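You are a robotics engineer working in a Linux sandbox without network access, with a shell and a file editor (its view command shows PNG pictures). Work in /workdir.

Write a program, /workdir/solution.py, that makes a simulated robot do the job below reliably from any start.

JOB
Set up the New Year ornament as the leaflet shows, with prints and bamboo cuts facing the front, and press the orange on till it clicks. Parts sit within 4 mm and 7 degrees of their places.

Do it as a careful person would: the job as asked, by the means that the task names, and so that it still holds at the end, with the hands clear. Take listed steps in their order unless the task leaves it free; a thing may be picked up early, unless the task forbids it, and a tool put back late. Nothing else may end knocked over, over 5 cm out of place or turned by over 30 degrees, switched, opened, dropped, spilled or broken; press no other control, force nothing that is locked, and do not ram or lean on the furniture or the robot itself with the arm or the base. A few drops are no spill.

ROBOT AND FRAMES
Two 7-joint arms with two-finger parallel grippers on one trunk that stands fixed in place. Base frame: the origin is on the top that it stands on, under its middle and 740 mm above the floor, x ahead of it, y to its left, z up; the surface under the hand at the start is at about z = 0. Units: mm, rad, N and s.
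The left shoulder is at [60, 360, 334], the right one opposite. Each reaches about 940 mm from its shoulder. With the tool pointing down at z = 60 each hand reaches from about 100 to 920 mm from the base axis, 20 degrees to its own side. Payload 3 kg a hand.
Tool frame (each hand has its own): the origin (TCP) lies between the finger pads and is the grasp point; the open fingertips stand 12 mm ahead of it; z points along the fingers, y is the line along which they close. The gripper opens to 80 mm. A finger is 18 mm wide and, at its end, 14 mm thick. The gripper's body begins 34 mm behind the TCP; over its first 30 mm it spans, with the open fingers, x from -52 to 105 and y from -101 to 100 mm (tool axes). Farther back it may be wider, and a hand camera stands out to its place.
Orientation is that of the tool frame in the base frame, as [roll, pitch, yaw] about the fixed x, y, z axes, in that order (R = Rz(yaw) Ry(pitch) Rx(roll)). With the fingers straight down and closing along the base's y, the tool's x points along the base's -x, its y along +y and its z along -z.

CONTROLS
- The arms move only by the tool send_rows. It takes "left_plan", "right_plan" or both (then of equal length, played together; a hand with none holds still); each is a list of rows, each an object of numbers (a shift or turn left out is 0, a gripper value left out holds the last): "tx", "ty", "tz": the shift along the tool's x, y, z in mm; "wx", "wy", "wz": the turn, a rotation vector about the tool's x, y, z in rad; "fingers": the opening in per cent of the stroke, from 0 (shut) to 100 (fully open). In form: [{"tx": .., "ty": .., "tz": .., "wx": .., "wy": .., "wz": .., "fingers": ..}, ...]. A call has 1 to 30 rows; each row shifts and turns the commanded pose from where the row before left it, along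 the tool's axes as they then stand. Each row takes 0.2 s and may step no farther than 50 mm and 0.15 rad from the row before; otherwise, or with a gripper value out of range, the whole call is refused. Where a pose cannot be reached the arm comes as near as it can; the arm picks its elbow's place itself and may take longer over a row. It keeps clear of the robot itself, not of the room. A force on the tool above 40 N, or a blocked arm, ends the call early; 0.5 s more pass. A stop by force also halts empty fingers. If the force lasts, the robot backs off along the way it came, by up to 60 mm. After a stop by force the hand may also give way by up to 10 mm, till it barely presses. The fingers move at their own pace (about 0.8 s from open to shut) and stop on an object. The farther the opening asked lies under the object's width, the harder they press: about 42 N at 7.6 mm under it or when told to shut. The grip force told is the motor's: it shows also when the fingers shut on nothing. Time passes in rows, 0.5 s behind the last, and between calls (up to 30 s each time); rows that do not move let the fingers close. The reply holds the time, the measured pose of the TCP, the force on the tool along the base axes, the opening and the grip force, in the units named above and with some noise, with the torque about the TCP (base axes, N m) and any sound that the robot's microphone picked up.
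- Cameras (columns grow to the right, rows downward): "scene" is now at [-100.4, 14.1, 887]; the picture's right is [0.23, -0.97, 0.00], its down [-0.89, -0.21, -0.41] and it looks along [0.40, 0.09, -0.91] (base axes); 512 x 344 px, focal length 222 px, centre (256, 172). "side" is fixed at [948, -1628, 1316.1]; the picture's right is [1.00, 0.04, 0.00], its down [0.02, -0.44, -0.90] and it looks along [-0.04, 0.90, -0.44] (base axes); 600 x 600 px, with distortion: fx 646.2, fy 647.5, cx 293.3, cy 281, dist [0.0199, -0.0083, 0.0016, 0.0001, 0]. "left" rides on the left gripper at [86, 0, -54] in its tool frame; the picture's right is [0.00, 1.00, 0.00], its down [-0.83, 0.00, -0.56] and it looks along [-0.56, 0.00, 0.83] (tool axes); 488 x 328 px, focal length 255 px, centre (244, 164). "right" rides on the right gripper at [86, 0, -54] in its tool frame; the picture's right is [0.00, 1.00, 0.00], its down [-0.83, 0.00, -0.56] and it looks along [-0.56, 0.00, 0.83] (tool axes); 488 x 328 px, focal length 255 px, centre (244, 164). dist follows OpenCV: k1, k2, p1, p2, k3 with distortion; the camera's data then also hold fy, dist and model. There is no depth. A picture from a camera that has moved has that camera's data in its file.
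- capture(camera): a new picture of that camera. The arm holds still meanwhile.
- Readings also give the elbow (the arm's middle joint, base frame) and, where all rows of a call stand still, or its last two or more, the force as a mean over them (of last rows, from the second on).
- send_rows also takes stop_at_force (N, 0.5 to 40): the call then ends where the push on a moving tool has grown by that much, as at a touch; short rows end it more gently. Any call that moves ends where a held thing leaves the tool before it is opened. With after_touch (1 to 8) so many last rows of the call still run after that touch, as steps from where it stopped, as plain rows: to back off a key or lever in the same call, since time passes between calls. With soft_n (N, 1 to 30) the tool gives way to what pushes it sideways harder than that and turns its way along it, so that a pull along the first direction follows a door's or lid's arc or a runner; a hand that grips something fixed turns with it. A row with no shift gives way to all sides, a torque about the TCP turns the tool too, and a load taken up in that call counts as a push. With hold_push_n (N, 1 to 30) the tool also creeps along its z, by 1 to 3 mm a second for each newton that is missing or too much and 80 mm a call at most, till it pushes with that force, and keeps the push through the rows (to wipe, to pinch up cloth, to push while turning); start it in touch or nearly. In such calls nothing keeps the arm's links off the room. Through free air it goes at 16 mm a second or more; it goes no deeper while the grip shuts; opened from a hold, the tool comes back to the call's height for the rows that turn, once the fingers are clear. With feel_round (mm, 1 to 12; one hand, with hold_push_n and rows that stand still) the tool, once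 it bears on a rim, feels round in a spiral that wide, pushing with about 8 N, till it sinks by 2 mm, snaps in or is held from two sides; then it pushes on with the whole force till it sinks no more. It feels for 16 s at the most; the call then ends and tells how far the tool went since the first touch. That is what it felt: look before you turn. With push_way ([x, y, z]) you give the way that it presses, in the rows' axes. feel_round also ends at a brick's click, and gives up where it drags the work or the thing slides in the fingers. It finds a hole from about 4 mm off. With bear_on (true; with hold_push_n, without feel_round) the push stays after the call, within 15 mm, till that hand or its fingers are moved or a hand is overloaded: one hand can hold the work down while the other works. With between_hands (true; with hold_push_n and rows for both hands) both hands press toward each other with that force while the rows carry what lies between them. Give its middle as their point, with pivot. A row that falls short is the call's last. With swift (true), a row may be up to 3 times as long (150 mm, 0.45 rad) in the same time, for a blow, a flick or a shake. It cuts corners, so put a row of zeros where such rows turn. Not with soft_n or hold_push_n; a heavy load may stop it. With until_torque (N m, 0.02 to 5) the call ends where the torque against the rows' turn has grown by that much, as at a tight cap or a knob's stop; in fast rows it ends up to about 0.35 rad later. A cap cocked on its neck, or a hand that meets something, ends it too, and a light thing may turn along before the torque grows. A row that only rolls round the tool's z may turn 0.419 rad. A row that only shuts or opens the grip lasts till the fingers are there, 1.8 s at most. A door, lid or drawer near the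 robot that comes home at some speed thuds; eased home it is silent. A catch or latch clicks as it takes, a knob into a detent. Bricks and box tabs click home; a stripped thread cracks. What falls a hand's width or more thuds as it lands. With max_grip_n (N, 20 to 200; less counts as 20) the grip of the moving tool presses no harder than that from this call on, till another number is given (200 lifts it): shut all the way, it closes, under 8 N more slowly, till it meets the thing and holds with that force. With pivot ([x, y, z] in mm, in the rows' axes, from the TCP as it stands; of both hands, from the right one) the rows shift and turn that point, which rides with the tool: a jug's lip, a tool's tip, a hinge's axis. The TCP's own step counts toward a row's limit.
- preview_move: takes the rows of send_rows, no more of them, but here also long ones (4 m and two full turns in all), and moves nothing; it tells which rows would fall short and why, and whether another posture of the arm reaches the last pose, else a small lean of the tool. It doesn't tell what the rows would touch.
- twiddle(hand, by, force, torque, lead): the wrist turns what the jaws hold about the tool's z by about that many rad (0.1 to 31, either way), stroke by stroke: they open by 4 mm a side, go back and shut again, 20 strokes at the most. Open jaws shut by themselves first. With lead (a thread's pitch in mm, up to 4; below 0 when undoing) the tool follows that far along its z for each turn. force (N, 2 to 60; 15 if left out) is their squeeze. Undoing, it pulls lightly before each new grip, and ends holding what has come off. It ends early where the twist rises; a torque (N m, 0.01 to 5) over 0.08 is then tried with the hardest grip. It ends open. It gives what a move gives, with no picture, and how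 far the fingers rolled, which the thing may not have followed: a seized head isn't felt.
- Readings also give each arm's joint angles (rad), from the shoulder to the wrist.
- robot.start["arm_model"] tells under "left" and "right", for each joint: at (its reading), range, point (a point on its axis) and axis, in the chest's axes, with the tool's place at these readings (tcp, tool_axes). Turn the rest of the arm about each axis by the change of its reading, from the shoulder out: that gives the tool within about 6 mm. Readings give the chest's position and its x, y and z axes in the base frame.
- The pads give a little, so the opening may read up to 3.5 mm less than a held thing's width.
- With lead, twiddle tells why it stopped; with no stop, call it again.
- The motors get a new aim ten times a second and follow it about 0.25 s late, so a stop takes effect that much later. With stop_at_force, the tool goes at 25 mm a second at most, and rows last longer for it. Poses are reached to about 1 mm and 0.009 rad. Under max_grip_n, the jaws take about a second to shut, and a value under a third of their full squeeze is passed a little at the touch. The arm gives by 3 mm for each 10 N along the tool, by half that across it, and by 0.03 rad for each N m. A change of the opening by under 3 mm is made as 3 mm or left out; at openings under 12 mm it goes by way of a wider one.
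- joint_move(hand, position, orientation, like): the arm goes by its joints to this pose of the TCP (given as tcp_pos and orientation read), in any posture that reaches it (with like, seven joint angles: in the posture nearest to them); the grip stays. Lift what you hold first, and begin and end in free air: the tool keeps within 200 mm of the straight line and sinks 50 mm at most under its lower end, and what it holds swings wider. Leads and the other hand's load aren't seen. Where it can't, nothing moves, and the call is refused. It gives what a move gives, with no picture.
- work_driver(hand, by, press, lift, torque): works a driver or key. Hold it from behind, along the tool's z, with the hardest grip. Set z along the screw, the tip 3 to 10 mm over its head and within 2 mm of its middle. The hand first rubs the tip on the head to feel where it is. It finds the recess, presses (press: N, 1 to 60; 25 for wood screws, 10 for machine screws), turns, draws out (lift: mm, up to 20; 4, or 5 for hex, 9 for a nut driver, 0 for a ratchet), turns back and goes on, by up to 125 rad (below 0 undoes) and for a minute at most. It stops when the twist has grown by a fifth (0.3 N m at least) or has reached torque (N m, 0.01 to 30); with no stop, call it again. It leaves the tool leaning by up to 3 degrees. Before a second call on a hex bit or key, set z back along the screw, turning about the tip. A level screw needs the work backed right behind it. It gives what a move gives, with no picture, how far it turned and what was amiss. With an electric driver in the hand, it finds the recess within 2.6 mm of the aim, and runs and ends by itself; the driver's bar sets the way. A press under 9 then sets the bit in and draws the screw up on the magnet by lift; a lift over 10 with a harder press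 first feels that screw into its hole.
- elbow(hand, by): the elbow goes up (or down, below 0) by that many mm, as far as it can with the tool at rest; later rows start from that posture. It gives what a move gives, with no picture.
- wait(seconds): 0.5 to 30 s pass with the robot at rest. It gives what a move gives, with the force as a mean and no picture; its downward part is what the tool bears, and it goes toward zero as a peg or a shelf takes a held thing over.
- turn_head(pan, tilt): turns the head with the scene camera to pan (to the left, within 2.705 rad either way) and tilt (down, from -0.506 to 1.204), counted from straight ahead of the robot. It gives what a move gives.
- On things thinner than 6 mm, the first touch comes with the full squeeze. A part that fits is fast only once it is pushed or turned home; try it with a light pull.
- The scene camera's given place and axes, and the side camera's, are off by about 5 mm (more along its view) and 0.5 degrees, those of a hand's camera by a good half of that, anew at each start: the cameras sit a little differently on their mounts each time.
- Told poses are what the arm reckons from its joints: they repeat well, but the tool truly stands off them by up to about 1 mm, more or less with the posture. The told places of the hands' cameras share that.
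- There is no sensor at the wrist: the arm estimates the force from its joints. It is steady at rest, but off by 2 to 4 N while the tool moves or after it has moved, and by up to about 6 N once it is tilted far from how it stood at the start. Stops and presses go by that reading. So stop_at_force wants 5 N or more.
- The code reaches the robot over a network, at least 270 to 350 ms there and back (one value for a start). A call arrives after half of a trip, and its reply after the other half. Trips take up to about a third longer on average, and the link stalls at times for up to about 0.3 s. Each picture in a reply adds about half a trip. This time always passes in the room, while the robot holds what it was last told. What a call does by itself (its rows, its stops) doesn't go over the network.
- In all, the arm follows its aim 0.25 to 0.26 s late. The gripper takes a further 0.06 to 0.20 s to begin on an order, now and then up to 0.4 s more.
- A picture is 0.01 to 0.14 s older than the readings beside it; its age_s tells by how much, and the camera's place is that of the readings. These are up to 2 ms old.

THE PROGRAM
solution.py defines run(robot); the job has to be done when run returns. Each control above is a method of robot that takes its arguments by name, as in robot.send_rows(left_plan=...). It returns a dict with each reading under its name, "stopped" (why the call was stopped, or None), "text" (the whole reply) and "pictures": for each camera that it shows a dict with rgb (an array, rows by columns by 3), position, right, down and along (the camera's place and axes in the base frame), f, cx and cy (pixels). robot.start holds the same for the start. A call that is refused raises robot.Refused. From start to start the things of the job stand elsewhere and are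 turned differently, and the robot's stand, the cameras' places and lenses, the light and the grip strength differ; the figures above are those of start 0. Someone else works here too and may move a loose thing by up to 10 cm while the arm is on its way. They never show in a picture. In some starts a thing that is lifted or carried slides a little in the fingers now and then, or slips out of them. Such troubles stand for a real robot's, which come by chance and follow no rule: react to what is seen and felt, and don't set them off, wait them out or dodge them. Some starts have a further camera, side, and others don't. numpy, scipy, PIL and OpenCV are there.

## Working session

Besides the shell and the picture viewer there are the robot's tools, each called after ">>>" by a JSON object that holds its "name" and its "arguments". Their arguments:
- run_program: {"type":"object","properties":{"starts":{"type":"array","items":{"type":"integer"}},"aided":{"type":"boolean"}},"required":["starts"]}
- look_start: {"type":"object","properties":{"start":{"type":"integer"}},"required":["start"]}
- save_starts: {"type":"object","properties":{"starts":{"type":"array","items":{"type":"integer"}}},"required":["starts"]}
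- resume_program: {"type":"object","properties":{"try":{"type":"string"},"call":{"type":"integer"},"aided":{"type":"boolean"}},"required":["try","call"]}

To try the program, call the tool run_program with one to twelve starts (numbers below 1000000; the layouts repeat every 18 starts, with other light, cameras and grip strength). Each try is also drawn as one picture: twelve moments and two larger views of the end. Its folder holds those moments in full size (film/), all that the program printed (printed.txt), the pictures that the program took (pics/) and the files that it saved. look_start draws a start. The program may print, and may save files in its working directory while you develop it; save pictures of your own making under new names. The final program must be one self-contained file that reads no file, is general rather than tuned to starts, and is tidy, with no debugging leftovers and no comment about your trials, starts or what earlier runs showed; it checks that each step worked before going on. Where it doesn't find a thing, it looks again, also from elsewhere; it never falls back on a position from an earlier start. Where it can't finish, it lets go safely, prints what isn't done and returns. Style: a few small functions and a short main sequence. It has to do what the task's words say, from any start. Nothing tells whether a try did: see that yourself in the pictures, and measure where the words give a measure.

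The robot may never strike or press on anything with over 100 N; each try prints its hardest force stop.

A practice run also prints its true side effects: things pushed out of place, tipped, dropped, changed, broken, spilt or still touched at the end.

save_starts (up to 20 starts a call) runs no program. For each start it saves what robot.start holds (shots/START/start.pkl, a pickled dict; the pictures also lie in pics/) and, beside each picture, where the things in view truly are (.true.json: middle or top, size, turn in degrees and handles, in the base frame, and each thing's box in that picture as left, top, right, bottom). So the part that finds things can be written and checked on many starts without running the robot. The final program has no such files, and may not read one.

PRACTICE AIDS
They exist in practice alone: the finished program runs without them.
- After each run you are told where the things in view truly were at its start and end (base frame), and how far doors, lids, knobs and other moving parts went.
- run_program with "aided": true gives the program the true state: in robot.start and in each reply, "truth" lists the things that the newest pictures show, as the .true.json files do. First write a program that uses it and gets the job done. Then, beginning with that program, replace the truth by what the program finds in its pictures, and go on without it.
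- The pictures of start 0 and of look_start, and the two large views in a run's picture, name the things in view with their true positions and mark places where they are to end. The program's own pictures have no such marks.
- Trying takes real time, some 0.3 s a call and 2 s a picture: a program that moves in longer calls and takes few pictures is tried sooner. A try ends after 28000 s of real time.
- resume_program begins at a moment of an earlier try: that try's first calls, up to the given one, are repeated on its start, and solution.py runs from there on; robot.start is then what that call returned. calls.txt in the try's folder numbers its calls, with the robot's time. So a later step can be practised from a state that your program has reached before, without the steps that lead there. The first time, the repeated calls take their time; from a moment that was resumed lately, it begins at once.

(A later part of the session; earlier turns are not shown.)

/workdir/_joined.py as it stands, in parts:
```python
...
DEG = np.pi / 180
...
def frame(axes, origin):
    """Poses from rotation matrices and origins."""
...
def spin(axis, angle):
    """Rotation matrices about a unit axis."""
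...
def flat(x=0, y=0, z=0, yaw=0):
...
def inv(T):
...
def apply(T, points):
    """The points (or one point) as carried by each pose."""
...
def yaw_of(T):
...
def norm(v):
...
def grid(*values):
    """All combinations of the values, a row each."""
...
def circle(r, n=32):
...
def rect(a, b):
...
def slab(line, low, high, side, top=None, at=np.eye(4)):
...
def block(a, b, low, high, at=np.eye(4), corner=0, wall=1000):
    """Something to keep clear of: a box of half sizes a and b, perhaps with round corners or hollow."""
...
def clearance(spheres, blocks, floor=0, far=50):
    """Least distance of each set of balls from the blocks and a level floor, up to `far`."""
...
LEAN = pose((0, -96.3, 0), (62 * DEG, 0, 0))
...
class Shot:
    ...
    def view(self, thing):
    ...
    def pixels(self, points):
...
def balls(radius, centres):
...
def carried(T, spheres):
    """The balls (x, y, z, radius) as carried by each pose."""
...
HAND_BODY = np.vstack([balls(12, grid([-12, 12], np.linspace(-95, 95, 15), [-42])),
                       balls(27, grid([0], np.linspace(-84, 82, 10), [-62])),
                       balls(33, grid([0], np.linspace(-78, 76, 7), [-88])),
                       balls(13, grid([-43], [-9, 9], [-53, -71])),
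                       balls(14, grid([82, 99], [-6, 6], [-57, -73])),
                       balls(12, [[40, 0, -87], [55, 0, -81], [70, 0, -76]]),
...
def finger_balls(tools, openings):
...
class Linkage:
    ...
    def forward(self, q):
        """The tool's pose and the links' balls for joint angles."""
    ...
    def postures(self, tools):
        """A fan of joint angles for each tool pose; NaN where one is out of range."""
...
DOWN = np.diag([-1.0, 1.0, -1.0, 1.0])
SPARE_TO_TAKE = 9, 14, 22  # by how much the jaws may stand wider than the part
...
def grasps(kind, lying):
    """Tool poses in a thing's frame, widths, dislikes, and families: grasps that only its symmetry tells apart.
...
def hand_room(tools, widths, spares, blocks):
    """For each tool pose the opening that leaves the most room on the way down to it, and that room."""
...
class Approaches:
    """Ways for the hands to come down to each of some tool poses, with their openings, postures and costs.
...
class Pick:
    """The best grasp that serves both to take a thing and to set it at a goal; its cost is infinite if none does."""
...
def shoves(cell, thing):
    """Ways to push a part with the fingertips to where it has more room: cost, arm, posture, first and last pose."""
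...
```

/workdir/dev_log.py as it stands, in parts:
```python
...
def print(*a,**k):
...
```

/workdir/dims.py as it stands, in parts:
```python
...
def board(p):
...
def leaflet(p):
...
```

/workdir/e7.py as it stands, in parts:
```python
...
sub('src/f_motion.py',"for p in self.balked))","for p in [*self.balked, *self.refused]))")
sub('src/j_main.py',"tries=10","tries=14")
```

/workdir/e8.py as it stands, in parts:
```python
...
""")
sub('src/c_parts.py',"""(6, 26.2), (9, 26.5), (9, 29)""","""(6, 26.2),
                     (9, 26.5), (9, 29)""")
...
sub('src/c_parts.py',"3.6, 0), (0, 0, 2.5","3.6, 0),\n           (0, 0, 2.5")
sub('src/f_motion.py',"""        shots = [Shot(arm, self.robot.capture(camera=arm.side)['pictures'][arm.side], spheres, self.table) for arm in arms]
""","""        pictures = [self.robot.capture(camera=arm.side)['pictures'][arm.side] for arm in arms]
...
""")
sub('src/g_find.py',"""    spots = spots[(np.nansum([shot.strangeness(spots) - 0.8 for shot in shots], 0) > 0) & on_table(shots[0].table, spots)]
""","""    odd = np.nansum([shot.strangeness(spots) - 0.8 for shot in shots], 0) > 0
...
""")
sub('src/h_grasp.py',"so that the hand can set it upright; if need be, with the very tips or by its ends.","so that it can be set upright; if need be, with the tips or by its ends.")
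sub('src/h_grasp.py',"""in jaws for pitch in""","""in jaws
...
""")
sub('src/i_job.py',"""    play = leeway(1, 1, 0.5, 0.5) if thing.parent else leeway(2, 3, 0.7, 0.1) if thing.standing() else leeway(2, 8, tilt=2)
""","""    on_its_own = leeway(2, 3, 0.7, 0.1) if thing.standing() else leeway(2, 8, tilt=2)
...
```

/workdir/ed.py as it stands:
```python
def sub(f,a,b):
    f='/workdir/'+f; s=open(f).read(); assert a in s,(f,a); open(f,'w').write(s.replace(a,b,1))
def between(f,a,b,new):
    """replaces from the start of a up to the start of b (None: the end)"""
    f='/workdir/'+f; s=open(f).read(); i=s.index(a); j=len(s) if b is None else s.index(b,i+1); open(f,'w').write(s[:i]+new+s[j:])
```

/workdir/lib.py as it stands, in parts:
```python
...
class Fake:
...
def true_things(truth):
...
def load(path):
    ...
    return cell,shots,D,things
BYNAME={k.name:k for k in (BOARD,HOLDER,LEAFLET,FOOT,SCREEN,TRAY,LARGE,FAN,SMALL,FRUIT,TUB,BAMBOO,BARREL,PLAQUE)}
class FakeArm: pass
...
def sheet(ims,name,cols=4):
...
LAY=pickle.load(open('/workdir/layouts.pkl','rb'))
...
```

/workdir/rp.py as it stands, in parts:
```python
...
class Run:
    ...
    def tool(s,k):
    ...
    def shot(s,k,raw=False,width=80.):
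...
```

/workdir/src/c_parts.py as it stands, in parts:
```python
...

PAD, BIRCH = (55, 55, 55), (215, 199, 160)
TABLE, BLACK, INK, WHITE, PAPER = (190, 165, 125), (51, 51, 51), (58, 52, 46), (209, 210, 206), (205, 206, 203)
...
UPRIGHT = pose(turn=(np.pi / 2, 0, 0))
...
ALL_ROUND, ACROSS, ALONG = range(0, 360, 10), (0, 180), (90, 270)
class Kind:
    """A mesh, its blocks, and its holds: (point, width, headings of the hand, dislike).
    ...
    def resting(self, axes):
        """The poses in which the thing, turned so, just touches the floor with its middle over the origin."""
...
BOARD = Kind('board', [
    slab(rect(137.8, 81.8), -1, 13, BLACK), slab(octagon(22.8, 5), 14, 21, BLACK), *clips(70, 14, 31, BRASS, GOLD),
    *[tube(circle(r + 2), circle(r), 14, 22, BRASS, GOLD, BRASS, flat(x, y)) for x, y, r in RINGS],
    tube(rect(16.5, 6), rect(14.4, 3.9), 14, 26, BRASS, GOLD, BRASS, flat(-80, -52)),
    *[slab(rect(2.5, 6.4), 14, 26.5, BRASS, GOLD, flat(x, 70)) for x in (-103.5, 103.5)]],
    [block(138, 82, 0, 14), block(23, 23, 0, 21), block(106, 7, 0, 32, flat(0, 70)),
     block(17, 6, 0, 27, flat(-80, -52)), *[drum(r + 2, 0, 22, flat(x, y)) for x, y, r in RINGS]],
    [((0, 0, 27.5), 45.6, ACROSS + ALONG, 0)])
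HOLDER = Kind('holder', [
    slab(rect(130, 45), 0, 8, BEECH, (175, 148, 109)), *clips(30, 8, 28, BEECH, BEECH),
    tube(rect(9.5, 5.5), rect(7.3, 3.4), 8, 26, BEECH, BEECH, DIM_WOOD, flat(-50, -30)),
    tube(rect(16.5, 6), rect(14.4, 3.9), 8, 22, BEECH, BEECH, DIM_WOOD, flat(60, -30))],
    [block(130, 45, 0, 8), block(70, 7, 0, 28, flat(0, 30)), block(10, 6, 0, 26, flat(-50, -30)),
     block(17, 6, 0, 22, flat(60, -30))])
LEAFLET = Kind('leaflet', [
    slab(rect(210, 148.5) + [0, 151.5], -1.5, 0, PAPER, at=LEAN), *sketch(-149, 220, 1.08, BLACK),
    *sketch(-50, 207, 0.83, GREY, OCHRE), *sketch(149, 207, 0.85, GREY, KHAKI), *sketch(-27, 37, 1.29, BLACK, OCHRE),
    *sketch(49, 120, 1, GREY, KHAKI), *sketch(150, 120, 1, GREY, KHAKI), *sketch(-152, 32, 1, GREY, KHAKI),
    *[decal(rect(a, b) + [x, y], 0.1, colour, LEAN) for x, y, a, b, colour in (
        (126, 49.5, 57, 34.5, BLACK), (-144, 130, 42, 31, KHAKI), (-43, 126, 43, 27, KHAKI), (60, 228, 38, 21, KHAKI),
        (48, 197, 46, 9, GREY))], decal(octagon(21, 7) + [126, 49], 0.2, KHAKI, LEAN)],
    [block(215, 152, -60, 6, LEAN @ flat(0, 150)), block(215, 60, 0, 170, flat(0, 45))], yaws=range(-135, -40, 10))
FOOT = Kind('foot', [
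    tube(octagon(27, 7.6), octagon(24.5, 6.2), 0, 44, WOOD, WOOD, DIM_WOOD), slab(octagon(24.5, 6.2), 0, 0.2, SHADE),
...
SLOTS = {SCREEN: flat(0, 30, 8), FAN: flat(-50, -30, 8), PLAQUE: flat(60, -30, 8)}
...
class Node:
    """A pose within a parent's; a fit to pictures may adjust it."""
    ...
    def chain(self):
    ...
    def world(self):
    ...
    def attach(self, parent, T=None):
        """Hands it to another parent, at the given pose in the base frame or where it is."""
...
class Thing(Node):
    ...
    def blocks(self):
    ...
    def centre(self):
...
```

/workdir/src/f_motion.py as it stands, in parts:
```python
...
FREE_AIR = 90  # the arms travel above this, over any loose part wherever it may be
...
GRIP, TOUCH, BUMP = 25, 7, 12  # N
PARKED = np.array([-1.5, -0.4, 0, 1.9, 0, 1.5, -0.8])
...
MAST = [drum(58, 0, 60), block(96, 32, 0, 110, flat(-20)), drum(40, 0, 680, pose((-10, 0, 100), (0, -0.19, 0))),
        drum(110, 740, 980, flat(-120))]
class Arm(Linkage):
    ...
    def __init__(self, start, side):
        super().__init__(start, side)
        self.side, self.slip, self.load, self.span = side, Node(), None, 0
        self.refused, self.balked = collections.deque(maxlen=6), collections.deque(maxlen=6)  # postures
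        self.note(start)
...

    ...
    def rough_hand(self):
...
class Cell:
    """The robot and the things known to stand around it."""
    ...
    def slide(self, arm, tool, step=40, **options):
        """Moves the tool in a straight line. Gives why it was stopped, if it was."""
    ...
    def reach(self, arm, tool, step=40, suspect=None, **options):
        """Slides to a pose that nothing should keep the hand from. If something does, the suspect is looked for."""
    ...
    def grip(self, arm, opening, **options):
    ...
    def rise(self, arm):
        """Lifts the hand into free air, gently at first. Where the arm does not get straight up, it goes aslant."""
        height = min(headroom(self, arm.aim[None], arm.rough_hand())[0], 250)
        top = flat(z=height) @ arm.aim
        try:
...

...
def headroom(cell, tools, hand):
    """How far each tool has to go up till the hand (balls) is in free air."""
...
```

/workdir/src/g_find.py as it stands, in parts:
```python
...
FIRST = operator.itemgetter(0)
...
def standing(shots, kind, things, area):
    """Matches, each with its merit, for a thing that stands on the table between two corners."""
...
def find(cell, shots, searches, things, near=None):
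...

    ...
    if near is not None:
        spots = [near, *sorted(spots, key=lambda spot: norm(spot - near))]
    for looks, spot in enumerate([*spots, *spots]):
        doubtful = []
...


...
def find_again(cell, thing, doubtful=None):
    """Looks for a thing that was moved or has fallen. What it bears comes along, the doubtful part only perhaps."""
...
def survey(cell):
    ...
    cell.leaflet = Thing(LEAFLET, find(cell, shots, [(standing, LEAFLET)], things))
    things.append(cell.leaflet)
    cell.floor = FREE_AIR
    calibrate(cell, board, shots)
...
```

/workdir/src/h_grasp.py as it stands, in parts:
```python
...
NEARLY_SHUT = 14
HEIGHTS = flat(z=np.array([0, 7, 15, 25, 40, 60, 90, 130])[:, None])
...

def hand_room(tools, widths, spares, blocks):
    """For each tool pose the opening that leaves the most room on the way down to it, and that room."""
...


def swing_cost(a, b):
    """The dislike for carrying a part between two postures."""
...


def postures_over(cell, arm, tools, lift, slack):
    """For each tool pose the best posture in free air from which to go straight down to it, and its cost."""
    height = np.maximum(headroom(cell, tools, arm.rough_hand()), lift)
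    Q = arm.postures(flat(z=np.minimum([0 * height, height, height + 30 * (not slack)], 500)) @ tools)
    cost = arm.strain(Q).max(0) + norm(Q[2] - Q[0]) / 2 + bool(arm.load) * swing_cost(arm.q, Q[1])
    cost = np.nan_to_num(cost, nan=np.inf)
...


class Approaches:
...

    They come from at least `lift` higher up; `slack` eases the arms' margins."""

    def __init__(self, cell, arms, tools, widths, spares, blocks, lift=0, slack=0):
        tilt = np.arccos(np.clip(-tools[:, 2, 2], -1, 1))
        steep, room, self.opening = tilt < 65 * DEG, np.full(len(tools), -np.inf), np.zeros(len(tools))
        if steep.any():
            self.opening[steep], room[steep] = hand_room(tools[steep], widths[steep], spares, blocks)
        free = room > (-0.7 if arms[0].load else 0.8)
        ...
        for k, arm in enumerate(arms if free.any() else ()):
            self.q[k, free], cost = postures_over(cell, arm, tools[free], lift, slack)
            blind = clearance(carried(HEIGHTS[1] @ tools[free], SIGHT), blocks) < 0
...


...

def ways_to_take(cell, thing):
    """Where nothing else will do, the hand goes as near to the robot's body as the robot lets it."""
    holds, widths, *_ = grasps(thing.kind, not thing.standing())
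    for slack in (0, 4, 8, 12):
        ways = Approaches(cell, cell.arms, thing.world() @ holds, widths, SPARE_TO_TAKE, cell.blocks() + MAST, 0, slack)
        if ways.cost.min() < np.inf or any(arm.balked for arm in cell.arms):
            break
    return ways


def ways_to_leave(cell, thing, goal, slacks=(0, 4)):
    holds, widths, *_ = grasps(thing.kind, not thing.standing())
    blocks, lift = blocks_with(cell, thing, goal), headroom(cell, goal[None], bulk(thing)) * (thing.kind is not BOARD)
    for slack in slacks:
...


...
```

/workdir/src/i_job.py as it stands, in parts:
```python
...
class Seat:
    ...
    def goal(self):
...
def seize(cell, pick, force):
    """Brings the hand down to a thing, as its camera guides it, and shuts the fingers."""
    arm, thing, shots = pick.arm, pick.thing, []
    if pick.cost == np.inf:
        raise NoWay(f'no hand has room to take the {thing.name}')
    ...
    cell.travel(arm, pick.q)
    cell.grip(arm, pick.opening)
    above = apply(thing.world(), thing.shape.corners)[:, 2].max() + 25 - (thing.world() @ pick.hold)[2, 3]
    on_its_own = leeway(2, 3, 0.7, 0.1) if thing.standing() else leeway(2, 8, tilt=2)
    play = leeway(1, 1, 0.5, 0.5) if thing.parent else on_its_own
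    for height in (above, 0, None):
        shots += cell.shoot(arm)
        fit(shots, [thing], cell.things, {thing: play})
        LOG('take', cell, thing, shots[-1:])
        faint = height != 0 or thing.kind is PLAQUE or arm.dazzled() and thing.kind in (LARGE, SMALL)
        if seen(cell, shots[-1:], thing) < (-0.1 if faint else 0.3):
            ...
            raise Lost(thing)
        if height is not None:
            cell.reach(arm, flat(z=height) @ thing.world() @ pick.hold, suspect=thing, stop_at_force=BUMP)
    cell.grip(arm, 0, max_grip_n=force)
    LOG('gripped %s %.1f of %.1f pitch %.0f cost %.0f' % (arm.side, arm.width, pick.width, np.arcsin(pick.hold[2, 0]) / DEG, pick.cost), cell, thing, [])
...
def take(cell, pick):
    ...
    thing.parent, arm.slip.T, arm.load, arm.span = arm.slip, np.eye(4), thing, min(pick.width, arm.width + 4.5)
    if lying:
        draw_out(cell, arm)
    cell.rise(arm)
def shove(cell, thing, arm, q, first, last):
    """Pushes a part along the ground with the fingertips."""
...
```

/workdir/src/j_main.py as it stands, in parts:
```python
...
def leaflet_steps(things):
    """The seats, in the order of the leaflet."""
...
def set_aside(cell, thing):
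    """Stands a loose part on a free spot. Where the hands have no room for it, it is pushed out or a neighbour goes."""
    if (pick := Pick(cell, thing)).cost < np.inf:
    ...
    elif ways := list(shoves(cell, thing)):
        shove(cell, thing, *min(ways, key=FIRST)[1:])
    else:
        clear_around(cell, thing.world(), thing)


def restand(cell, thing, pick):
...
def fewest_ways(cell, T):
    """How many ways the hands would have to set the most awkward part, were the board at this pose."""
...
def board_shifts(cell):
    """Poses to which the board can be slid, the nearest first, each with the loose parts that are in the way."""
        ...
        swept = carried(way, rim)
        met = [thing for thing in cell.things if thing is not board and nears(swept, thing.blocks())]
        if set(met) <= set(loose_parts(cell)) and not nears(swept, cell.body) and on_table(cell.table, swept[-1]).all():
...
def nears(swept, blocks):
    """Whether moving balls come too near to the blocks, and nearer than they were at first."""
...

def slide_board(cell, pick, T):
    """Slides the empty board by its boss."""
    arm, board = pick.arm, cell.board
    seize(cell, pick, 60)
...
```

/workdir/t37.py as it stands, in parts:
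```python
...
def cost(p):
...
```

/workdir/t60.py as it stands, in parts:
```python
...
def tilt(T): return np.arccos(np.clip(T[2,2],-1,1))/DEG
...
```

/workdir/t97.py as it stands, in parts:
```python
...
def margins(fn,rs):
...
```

View /workdir/pics/cs.png

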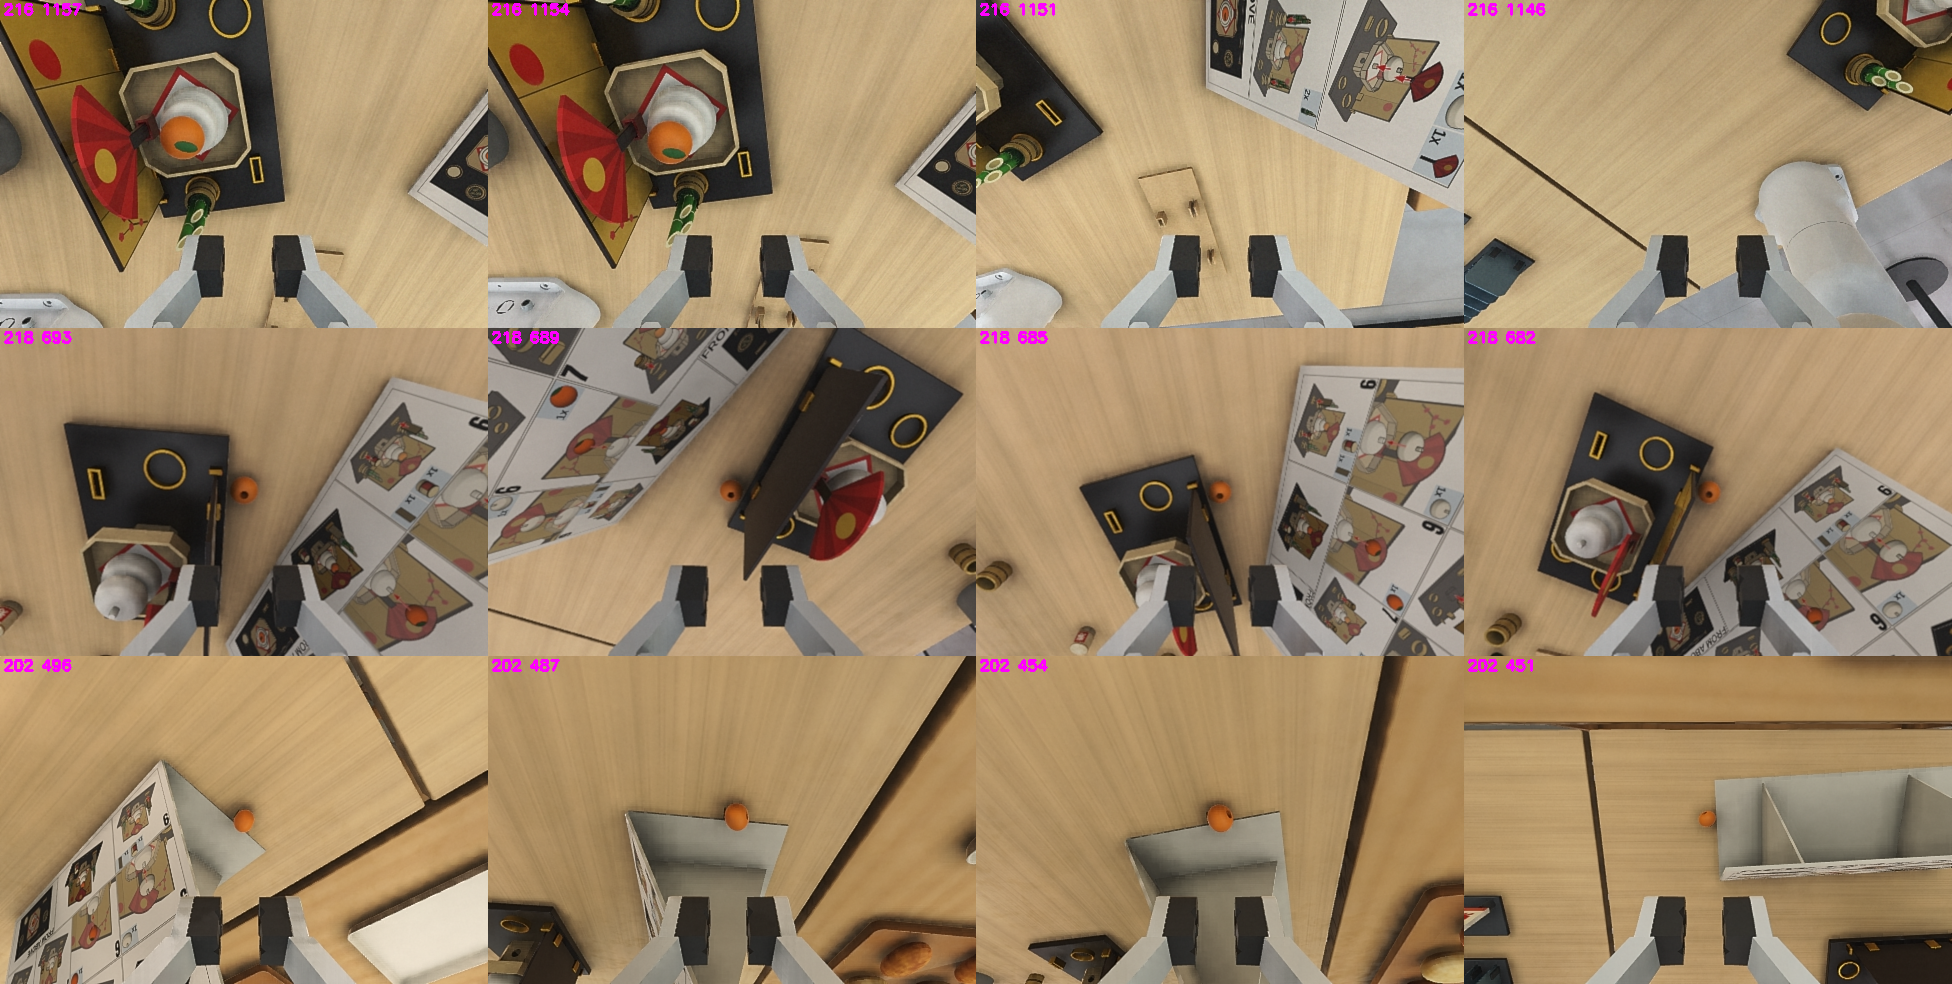

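```bash
cd /workdir && export OMP_NUM_THREADS=1 OPENBLAS_NUM_THREADS=1 && cat > t165.py <<'EOF'
from rp import *
R=Run('043_start202'); cell=R.cell; L=cell.leaflet
print([ (k,v) for k,v in [t for t in LAY[202%18] if t['name']=='leaflet'][0].items()])
ims=[]
lines=[[(-215,-100,0),(215,-100,0),(215,100,0),(-215,100,0),(-215,-100,0)]]+[[(x,-90,0),(x,100,0),(x,20,200),(x,-90,0)] for x in(-140,0,140)]
for k in (451,454,487,448,496,463):
    s=R.shot(k); im=cv2.resize(np.clip(s.image,0,255).astype(np.uint8),None,fx=2,fy=2,interpolation=cv2.INTER_CUBIC)
    for l in lines+[apply(LEAN,np.array([(-215,0,0),(215,0,0),(215,303,0),(-215,303,0),(-215,0,0.)]))]:
        P=np.vstack([np.linspace(a,b,30) for a,b in zip(l,l[1:])]); c=apply(s.view(L),P)
        for u in (s.pixels(c[c[:,2]>20])+.5)*2: cv2.circle(im,tuple(u.astype(int).tolist()),1,(255,0,255),-1)
    ims.append(im[:,300:] if k in(451,448) else im[:,150:-150])
sheet(ims,'z.png',3)
EOF
python t165.py
```

```text
[('name', 'leaflet'), ('centre', [672.0, 174.0, 133.0]), ('size', [420.0, 193.0, 265.0]), ('yaw', -87.0), ('tilt', 0), ('foot_top_z', [0.0, 265.0]), ('box', [110, 22, 488, 328])]
```

View /workdir/pics/z.png

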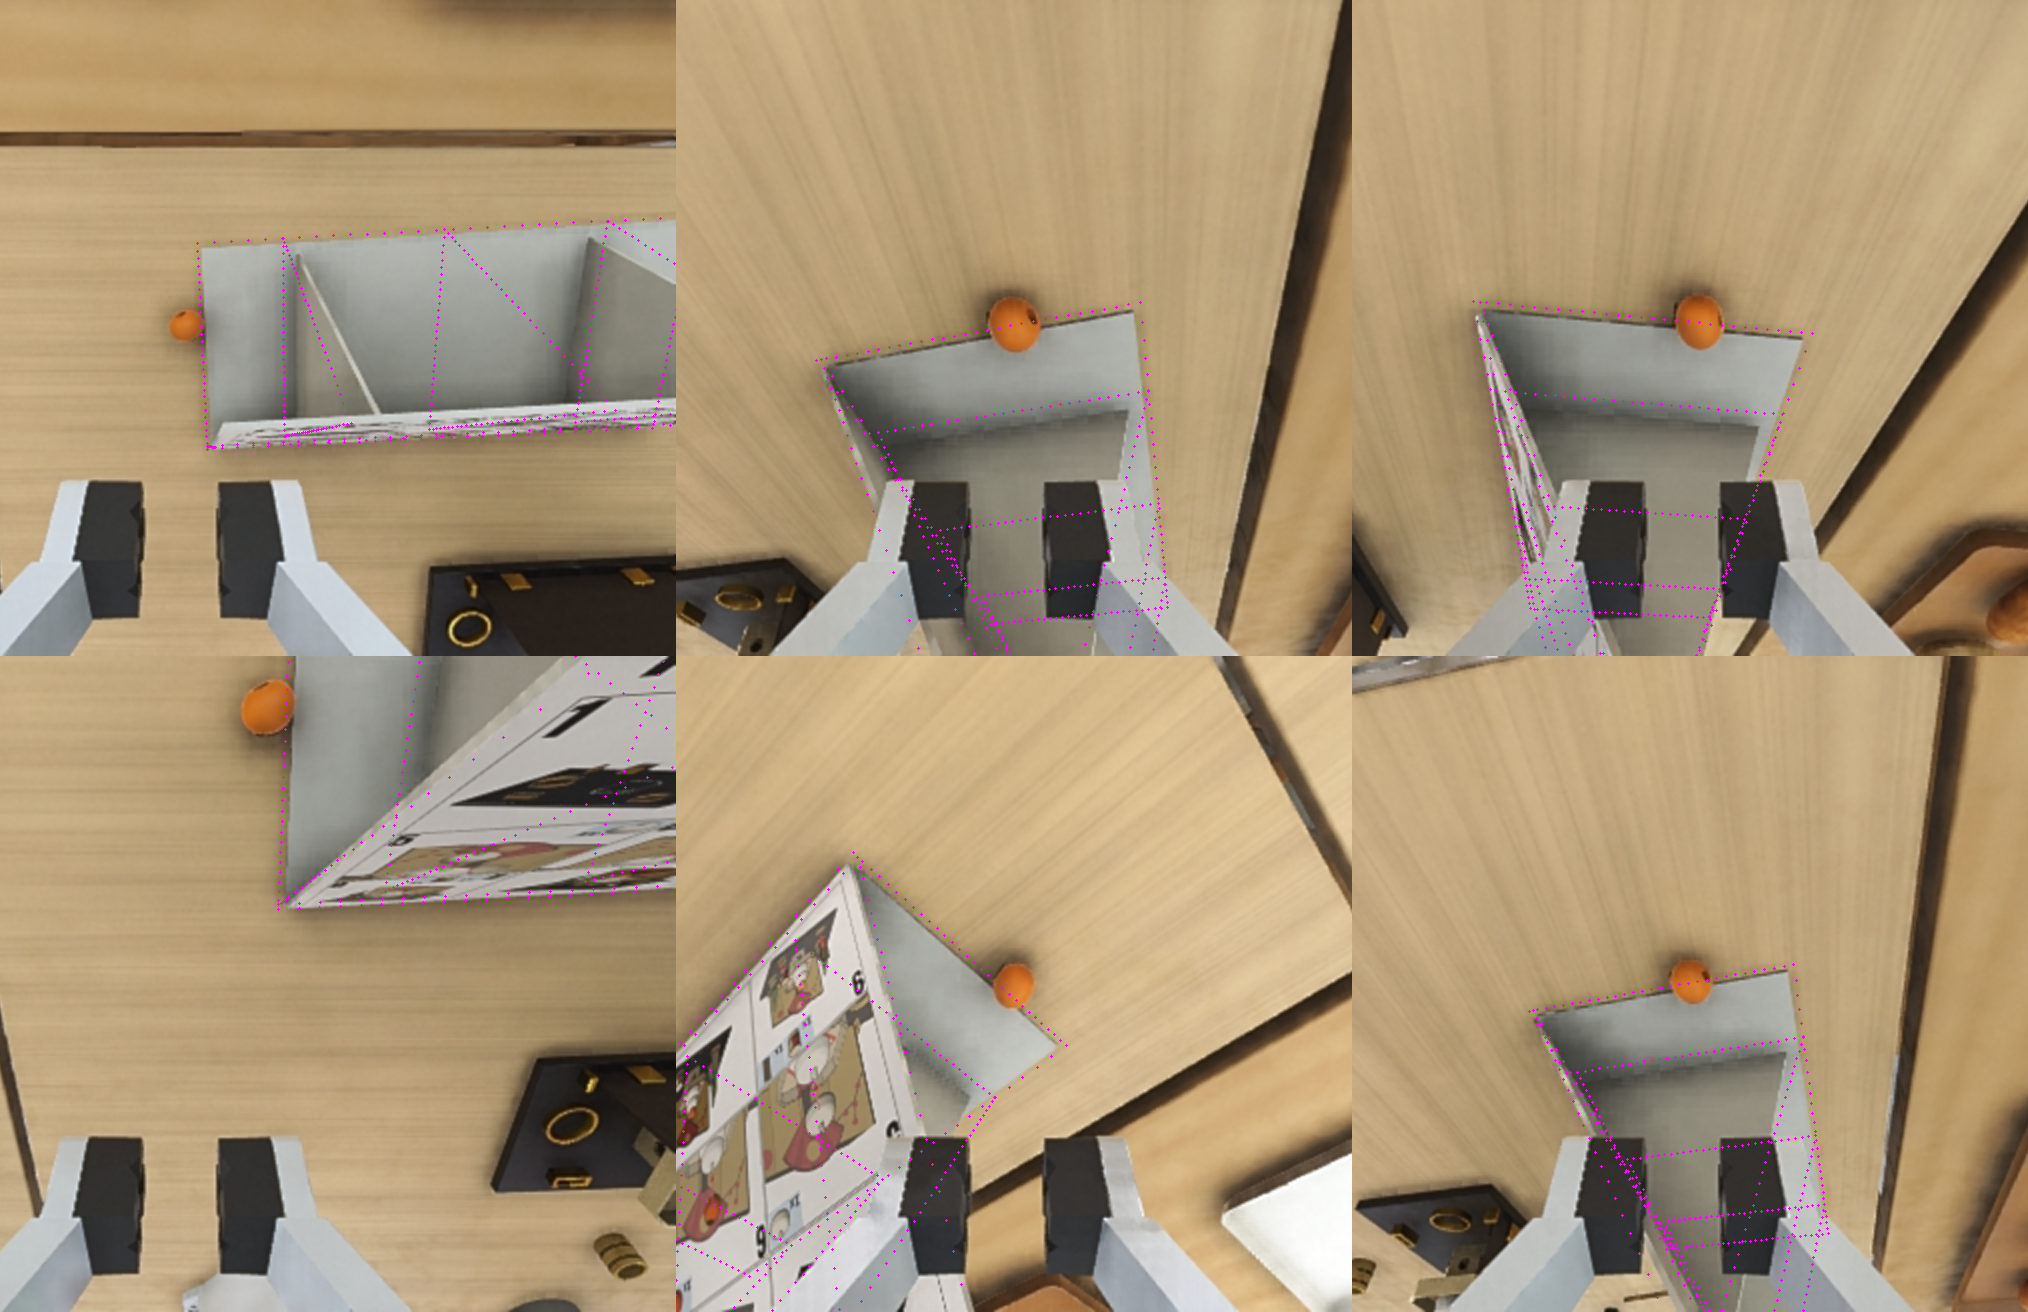

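```bash
cd /workdir && export OMP_NUM_THREADS=1 OPENBLAS_NUM_THREADS=1 && python - <<'EOF'
from ed import sub
sub('src/c_parts.py','''    [block(215, 152, -60, 6, LEAN @ flat(0, 150)), block(215, 60, 0, 170, flat(0, 45))], yaws=range(-135, -40, 10))''',
'''    [block(215, 152, -11, 6, LEAN @ flat(0, 150)), block(132, 152, -60, 6, LEAN @ flat(0, 150)),
     block(132, 60, 0, 170, flat(0, 45)), block(211, 97, 0, 3)], yaws=range(-135, -40, 10))''')
EOF
cat > cases.py <<'EOF'
from lib import *
def case(n,done,board,at,axes,z=0):
    cell=Cell(Fake(pickle.load(open(f'shots/{n}/start.pkl','rb')))); things=cell.things=true_things(LAY[n%18]); cell.floor=FREE_AIR
    cell.board,cell.holder,cell.leaflet=[[t for t in things if t.kind is k][0] for k in(BOARD,HOLDER,LEAFLET)]
    for t in things:
        if t.kind in SLOTS: t.attach(cell.holder)
    if board is not None: cell.board.T=board
    seats=leaflet_steps(things)
    for s in seats[:done]: s.thing.attach(s.base,s.goal())
    t=seats[done].thing; t.T=flat(*at,z)@t.kind.resting(axes)
    for a in cell.arms: a.q=PARKED.copy(); a.tool=a.aim=a.forward(a.q)[0]
    return cell,t
CASES=[(202,6,None,(689,402),spin(Y,-100*DEG)),(216,11,flat(259,85,0,109*DEG),(671,2),spin(Z,162*DEG)@spin(Y,90*DEG),3),(218,6,None,(514,38),spin(Y,178*DEG))]
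EOF
cat > t166.py <<'EOF'
from cases import *
for c in CASES:
    cell,t=case(*c); t0=time.time(); p=Pick(cell,t); print(c[0],'pick',p.cost,'%.0f s'%(time.time()-t0)); t0=time.time(); print(' shoves',len(list(shoves(cell,t))),'%.0f s'%(time.time()-t0))
    holds,widths,*_=grasps(t.kind,True); tools=t.T@holds; tilt=np.arccos(np.clip(-tools[:,2,2],-1,1))/DEG; k=tilt<80; tools,widths,tilt=tools[k],widths[k],tilt[k]
    B=cell.blocks()+MAST; room=np.minimum(clearance(carried(tools,HAND_BODY),B),clearance(finger_balls(tools,widths+9),B))
    print(' final poses free',(room>.8).sum(),'best',np.sort(room)[-3:],'tilts',np.unique(tilt[room>.8].round()))
    # any orientation round the middle
    h,pi,back=grid(range(0,360,10),range(-40,80,5),(0,4,8)).T; tools=flat(*t.centre(),h*DEG)@frame(spin(Y,pi*DEG),0*Z)@DOWN@flat(z=-back)
    room=np.minimum(clearance(carried(tools,HAND_BODY),B),clearance(finger_balls(tools,0*h+44),B)); k=room>.8
    print(' any',k.sum(),[(int(a),int(b),int(c),round(r)) for a,b,c,r in zip(h[k],pi[k],back[k],room[k])][::max(1,k.sum()//14)])
    for lead in (0,50,100):
        if k.any(): w=Approaches(cell,cell.arms,tools[k]@flat(z=-lead),0*h[k]+35,SPARE_TO_TAKE,B,0,8); print('  lead',lead,np.isfinite(w.cost).sum(1),(hand_room(tools[k]@flat(z=-lead),0*h[k]+35,SPARE_TO_TAKE,B)[1]>.8).sum())
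EOF
python t166.py
```

```text
202 pick inf 4 s
 shoves 1 3 s
 final poses free 15 best [4.98 4.98 5.29] tilts [22. 27. 31. 35. 43.]
 any 161 [(20, 50, 8, 1), (40, 55, 8, 2), (60, 50, 4, 2), (70, 45, 8, 5), (80, 25, 8, 7), (80, 45, 4, 5), (90, 25, 4, 5), (90, 45, 0, 2), (100, 40, 0, 2), (110, 55, 8, 2), (220, -15, 4, 3), (240, -30, 8, 3), (250, -20, 4, 4), (260, -20, 4, 6), (270, -20, 0, 2)]
  lead 0 [0 0] 0
  lead 50 [57  0] 67
  lead 100 [100   0] 120
216 pick inf 4 s
 shoves 0 2 s
 final poses free 3 best [1.21 1.46 3.46] tilts [31. 60.]
 any 12 [(90, -30, 4, 1), (260, 45, 8, 2), (260, 50, 4, 3), (260, 50, 8, 3), (260, 55, 0, 1), (260, 55, 4, 3), (260, 55, 8, 3), (270, 35, 4, 1), (270, 40, 4, 1), (270, 45, 4, 1), (270, 50, 4, 1), (270, 55, 4, 1)]
  lead 0 [0 0] 0
  lead 50 [0 3] 3
  lead 100 [ 0 10] 10
218 pick inf 8 s
 shoves 0 1 s
 final poses free 0 best [-5.12 -4.78 -4.15] tilts []
 any 0 []
```

```bash
cd /workdir && export OMP_NUM_THREADS=1 OPENBLAS_NUM_THREADS=1 && python - <<'EOF'
from ed import sub,between
# the stand
sub('src/c_parts.py',"FOOT = Kind('foot', [","""EASEL = Kind('easel', [
    slab(rect(210, 95), 0, 3, CARD),
    *[slab(np.array([[-90, 3], [87, 3], [20, 205]]), x - 2, x + 2, CARD, at=flat(yaw=np.pi / 2) @ UPRIGHT)
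      for x in (-126, 126)]], [])
FOOT = Kind('foot', [""")
sub('src/c_parts.py',"PAD, BIRCH = (55, 55, 55), (215, 199, 160)","PAD, BIRCH, CARD = (55, 55, 55), (215, 199, 160), (160, 162, 155)")
sub('src/g_find.py',"    things.append(cell.leaflet)\n","    things += [cell.leaflet, Thing(EASEL, parent=cell.leaflet)]\n")
sub('src/g_find.py',"""        spots = [near, *sorted(spots, key=lambda spot: norm(spot - near))]
""","""        nooks = apply(cell.leaflet.T, grid((-175, 175), [10], [0]))
        spots = [near, *sorted([*spots, *nooks], key=lambda spot: norm(spot - near))]
""")
# coming in along the fingers
between('src/h_grasp.py','def hand_room','def swing_cost','''def hand_room(tools, widths, spares, blocks, lead):
    """For each tool pose the opening that leaves the most room on the way to it, and that room."""
    openings = np.clip(np.add.outer(spares, widths), NEARLY_SHUT, 80)
    ways = np.concatenate([HEIGHTS @ tools @ flat(z=-lead), tools @ flat(z=-np.arange(0, lead, 20)[:, None])])
    rooms = np.tile(clearance(carried(ways, HAND_BODY), blocks, far=12).min(0), (len(spares), 1))
    free = rooms[0] > -2
    for room, opening in zip(rooms, openings if free.any() else ()):
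        fingers = finger_balls(ways[:, free], opening[free])
        room[free] = np.minimum(room[free], clearance(fingers, blocks, far=12).min(0))
    best = (rooms + openings / 100).argmax(0), np.arange(len(tools))
    return openings[best], rooms[best]


''')
sub('src/h_grasp.py','''def postures_over(cell, arm, tools, lift, slack):
    """For each tool pose the best posture in free air from which to go straight down to it, and its cost."""
    height = np.maximum(headroom(cell, tools, arm.rough_hand()), lift)
    Q = arm.postures(flat(z=np.minimum([0 * height, height, height + 30 * (not slack)], 500)) @ tools)
''','''def postures_over(cell, arm, tools, lift, slack, lead):
    """For each tool pose the best posture in free air from which to go down to it, and its cost."""
    height = np.maximum(headroom(cell, tools @ flat(z=-lead), arm.rough_hand()), lift)
    above = flat(z=np.minimum([height, height + 30 * (not slack)], 500)) @ tools @ flat(z=-lead)
    Q = arm.postures(np.array([tools, *above]))
''')
sub('src/h_grasp.py','''    They come from at least `lift` higher up; `slack` eases the arms' margins."""

    def __init__(self, cell, arms, tools, widths, spares, blocks, lift=0, slack=0):
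        tilt = np.arccos(np.clip(-tools[:, 2, 2], -1, 1))
''','''    They come from at least `lift` higher up and go the last `lead` along the fingers; `slack` eases the margins."""

    def __init__(self, cell, arms, tools, widths, spares, blocks, lift=0, slack=0, lead=0):
        self.lead, tilt = lead, np.arccos(np.clip(-tools[:, 2, 2], -1, 1))
''')
sub('src/h_grasp.py','widths[steep], spares, blocks)','widths[steep], spares, blocks, lead)')
sub('src/h_grasp.py','tools[free], lift, slack)','tools[free], lift, slack, lead)')
between('src/h_grasp.py','def ways_to_take','def ways_to_leave','''def ways_to_take(cell, thing):
    """Where nothing else will do, the hand goes very near the robot's body, or comes in aslant to a loose part."""
    (holds, widths, *_), blocks = grasps(thing.kind, not thing.standing()), cell.blocks() + MAST
    slacks = [0] if any(arm.balked for arm in cell.arms) else [0, 4, 8, 12]
    leads = [] if thing.parent or thing.kind is BOARD else [60, 110]
    for slack, lead in [(slack, 0) for slack in slacks] + [(4, lead) for lead in leads]:
        ways = Approaches(cell, cell.arms, thing.world() @ holds, widths, SPARE_TO_TAKE, blocks, 0, slack, lead)
        if ways.cost.min() < np.inf:
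            break
    return ways


''')
sub('src/i_job.py','''    arm, thing, shots = pick.arm, pick.thing, []
''','''    arm, thing, lead, shots = pick.arm, pick.thing, pick.taking.lead, []
''')
sub('src/i_job.py','''    for height in (above, 0, None):
''','''    for share in (1, 0, None):
''')
sub('src/i_job.py','''    above = apply(thing.world(), thing.shape.corners)[:, 2].max() + 25 - (thing.world() @ pick.hold)[2, 3]
''','''    tool, top = thing.world() @ pick.hold, apply(thing.world(), thing.shape.corners)[:, 2].max()
    short = -lead * tool[:3, 2] if lead else (top + 25 - tool[2, 3]) * Z
''')
sub('src/i_job.py','faint = height != 0','faint = share != 0')
sub('src/i_job.py','''        if height is not None:
            cell.reach(arm, flat(z=height) @ thing.world() @ pick.hold, suspect=thing, stop_at_force=BUMP)
''','''        if share is not None:
            arm.way_out = [arm.aim] if lead and not share else []
            cell.reach(arm, flat(*short * share) @ thing.world() @ pick.hold, suspect=thing, stop_at_force=BUMP)
''')
sub('src/i_job.py','''    if lying:
        draw_out''','''    if lying and not arm.way_out:
        draw_out''')
sub('src/f_motion.py','self.side, self.slip, self.load, self.span = side, Node(), None, 0','self.side, self.slip, self.load, self.span, self.way_out = side, Node(), None, 0, []')
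sub('src/f_motion.py','''        height = min(headroom(self, arm.aim[None]''','''        if arm.way_out:
            self.slide(arm, arm.way_out.pop(), step=7)
        height = min(headroom(self, arm.aim[None]''')
# sliding the filled board
sub('src/c_parts.py',"[((0, 0, 27.5), 45.6, ACROSS + ALONG, 0)])","[((0, 0, 27.5), 45.6, ACROSS + ALONG, 0), ((-80, -52, 29), 12, ACROSS, 60), ((-80, -52, 29), 33, ALONG, 60)])")
sub('src/j_main.py','''        shove(cell, thing, *min(ways, key=FIRST)[1:])
    else:
''','''        shove(cell, thing, *min(ways, key=FIRST)[1:])
    elif shift := next(shifts_away(cell, thing), None):
        slide_board(cell, *shift)
    else:
''')
sub('src/j_main.py','"""Stands a loose part on a free spot. Where the hands have no room for it, it is pushed out or a neighbour goes."""',
 '"""Stands a loose part on a free spot. Where the hands have no room, it is pushed out, or what is near it goes."""')
sub('src/j_main.py','if thing is not board and nears(swept, thing.blocks())]','if board not in thing.chain() and nears(swept, thing.blocks())]')
sub('src/j_main.py','''def slide_board(cell, pick, T):
    """Slides the empty board by its boss."""
''','''def shifts_away(cell, thing):
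    """Picks and poses for sliding the board, with all that is on it, away from a part that lies close by."""
    board, spot = cell.board, balls(0, [thing.centre()])
    blocks = [b for part in cell.things if board in part.chain() for b in part.blocks()]
    room = clearance(spot, blocks, -np.inf, 100)
    for T, met in board_shifts(cell)[:100] if room < 60 and spot[0, 2] < 28 else ():
        if not met and clearance(carried(board.T @ inv(T), spot), blocks, -np.inf, 100) > room + 30:
            if (pick := Pick(cell, board, T)).cost < np.inf and fewest_ways(cell, T) > 2:
                yield pick, T


def slide_board(cell, pick, T):
    """Slides the board by its boss or, where the foot is on that, by the plaque's slot."""
''')
sub('src/j_main.py','''    cell.grip(arm, pick.opening)
    cell.rise(arm)


def make_room''','''    cell.grip(arm, pick.opening)
    cell.rise(arm)
    find_again(cell, board)


def make_room''')
sub('lib.py',"BYNAME={k.name:k for k in (BOARD,","BYNAME={k.name:k for k in (EASEL,BOARD,")
EOF
cat > t167.py <<'EOF'
from cases import *
for c in CASES:
    cell,t=case(*c); t0=time.time(); p=Pick(cell,t); print(c[0],'pick',p.cost,p.taking.lead,np.isfinite(p.taking.cost).sum(),'%.0f s'%(time.time()-t0)); t0=time.time()
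    if p.cost==np.inf:
        s=next(shifts_away(cell,t),None); print(' shift',s and (s[1][:2,3],yaw_of(s[1])/DEG,s[0].cost,s[0].width,s[0].hold[2,2]),'%.0f s'%(time.time()-t0))
        if s: cell.board.T=s[1]; p=Pick(cell,t); print(' then',p.cost,p.taking.lead,np.isfinite(p.taking.cost).sum())
EOF
python t167.py
```

```text
202 pick inf 110 0 7 s
 shift None 0 s
216 pick 108.95180146654985 60 2 5 s
218 pick inf 110 0 13 s
 shift (array([399.35, -38.5 ]), np.float64(-72.00000000000001), np.float64(71.94220008864554), np.float64(12.0), np.float64(-0.9848077530122081)) 6 s
 then 69.76363310805941 0 30
```

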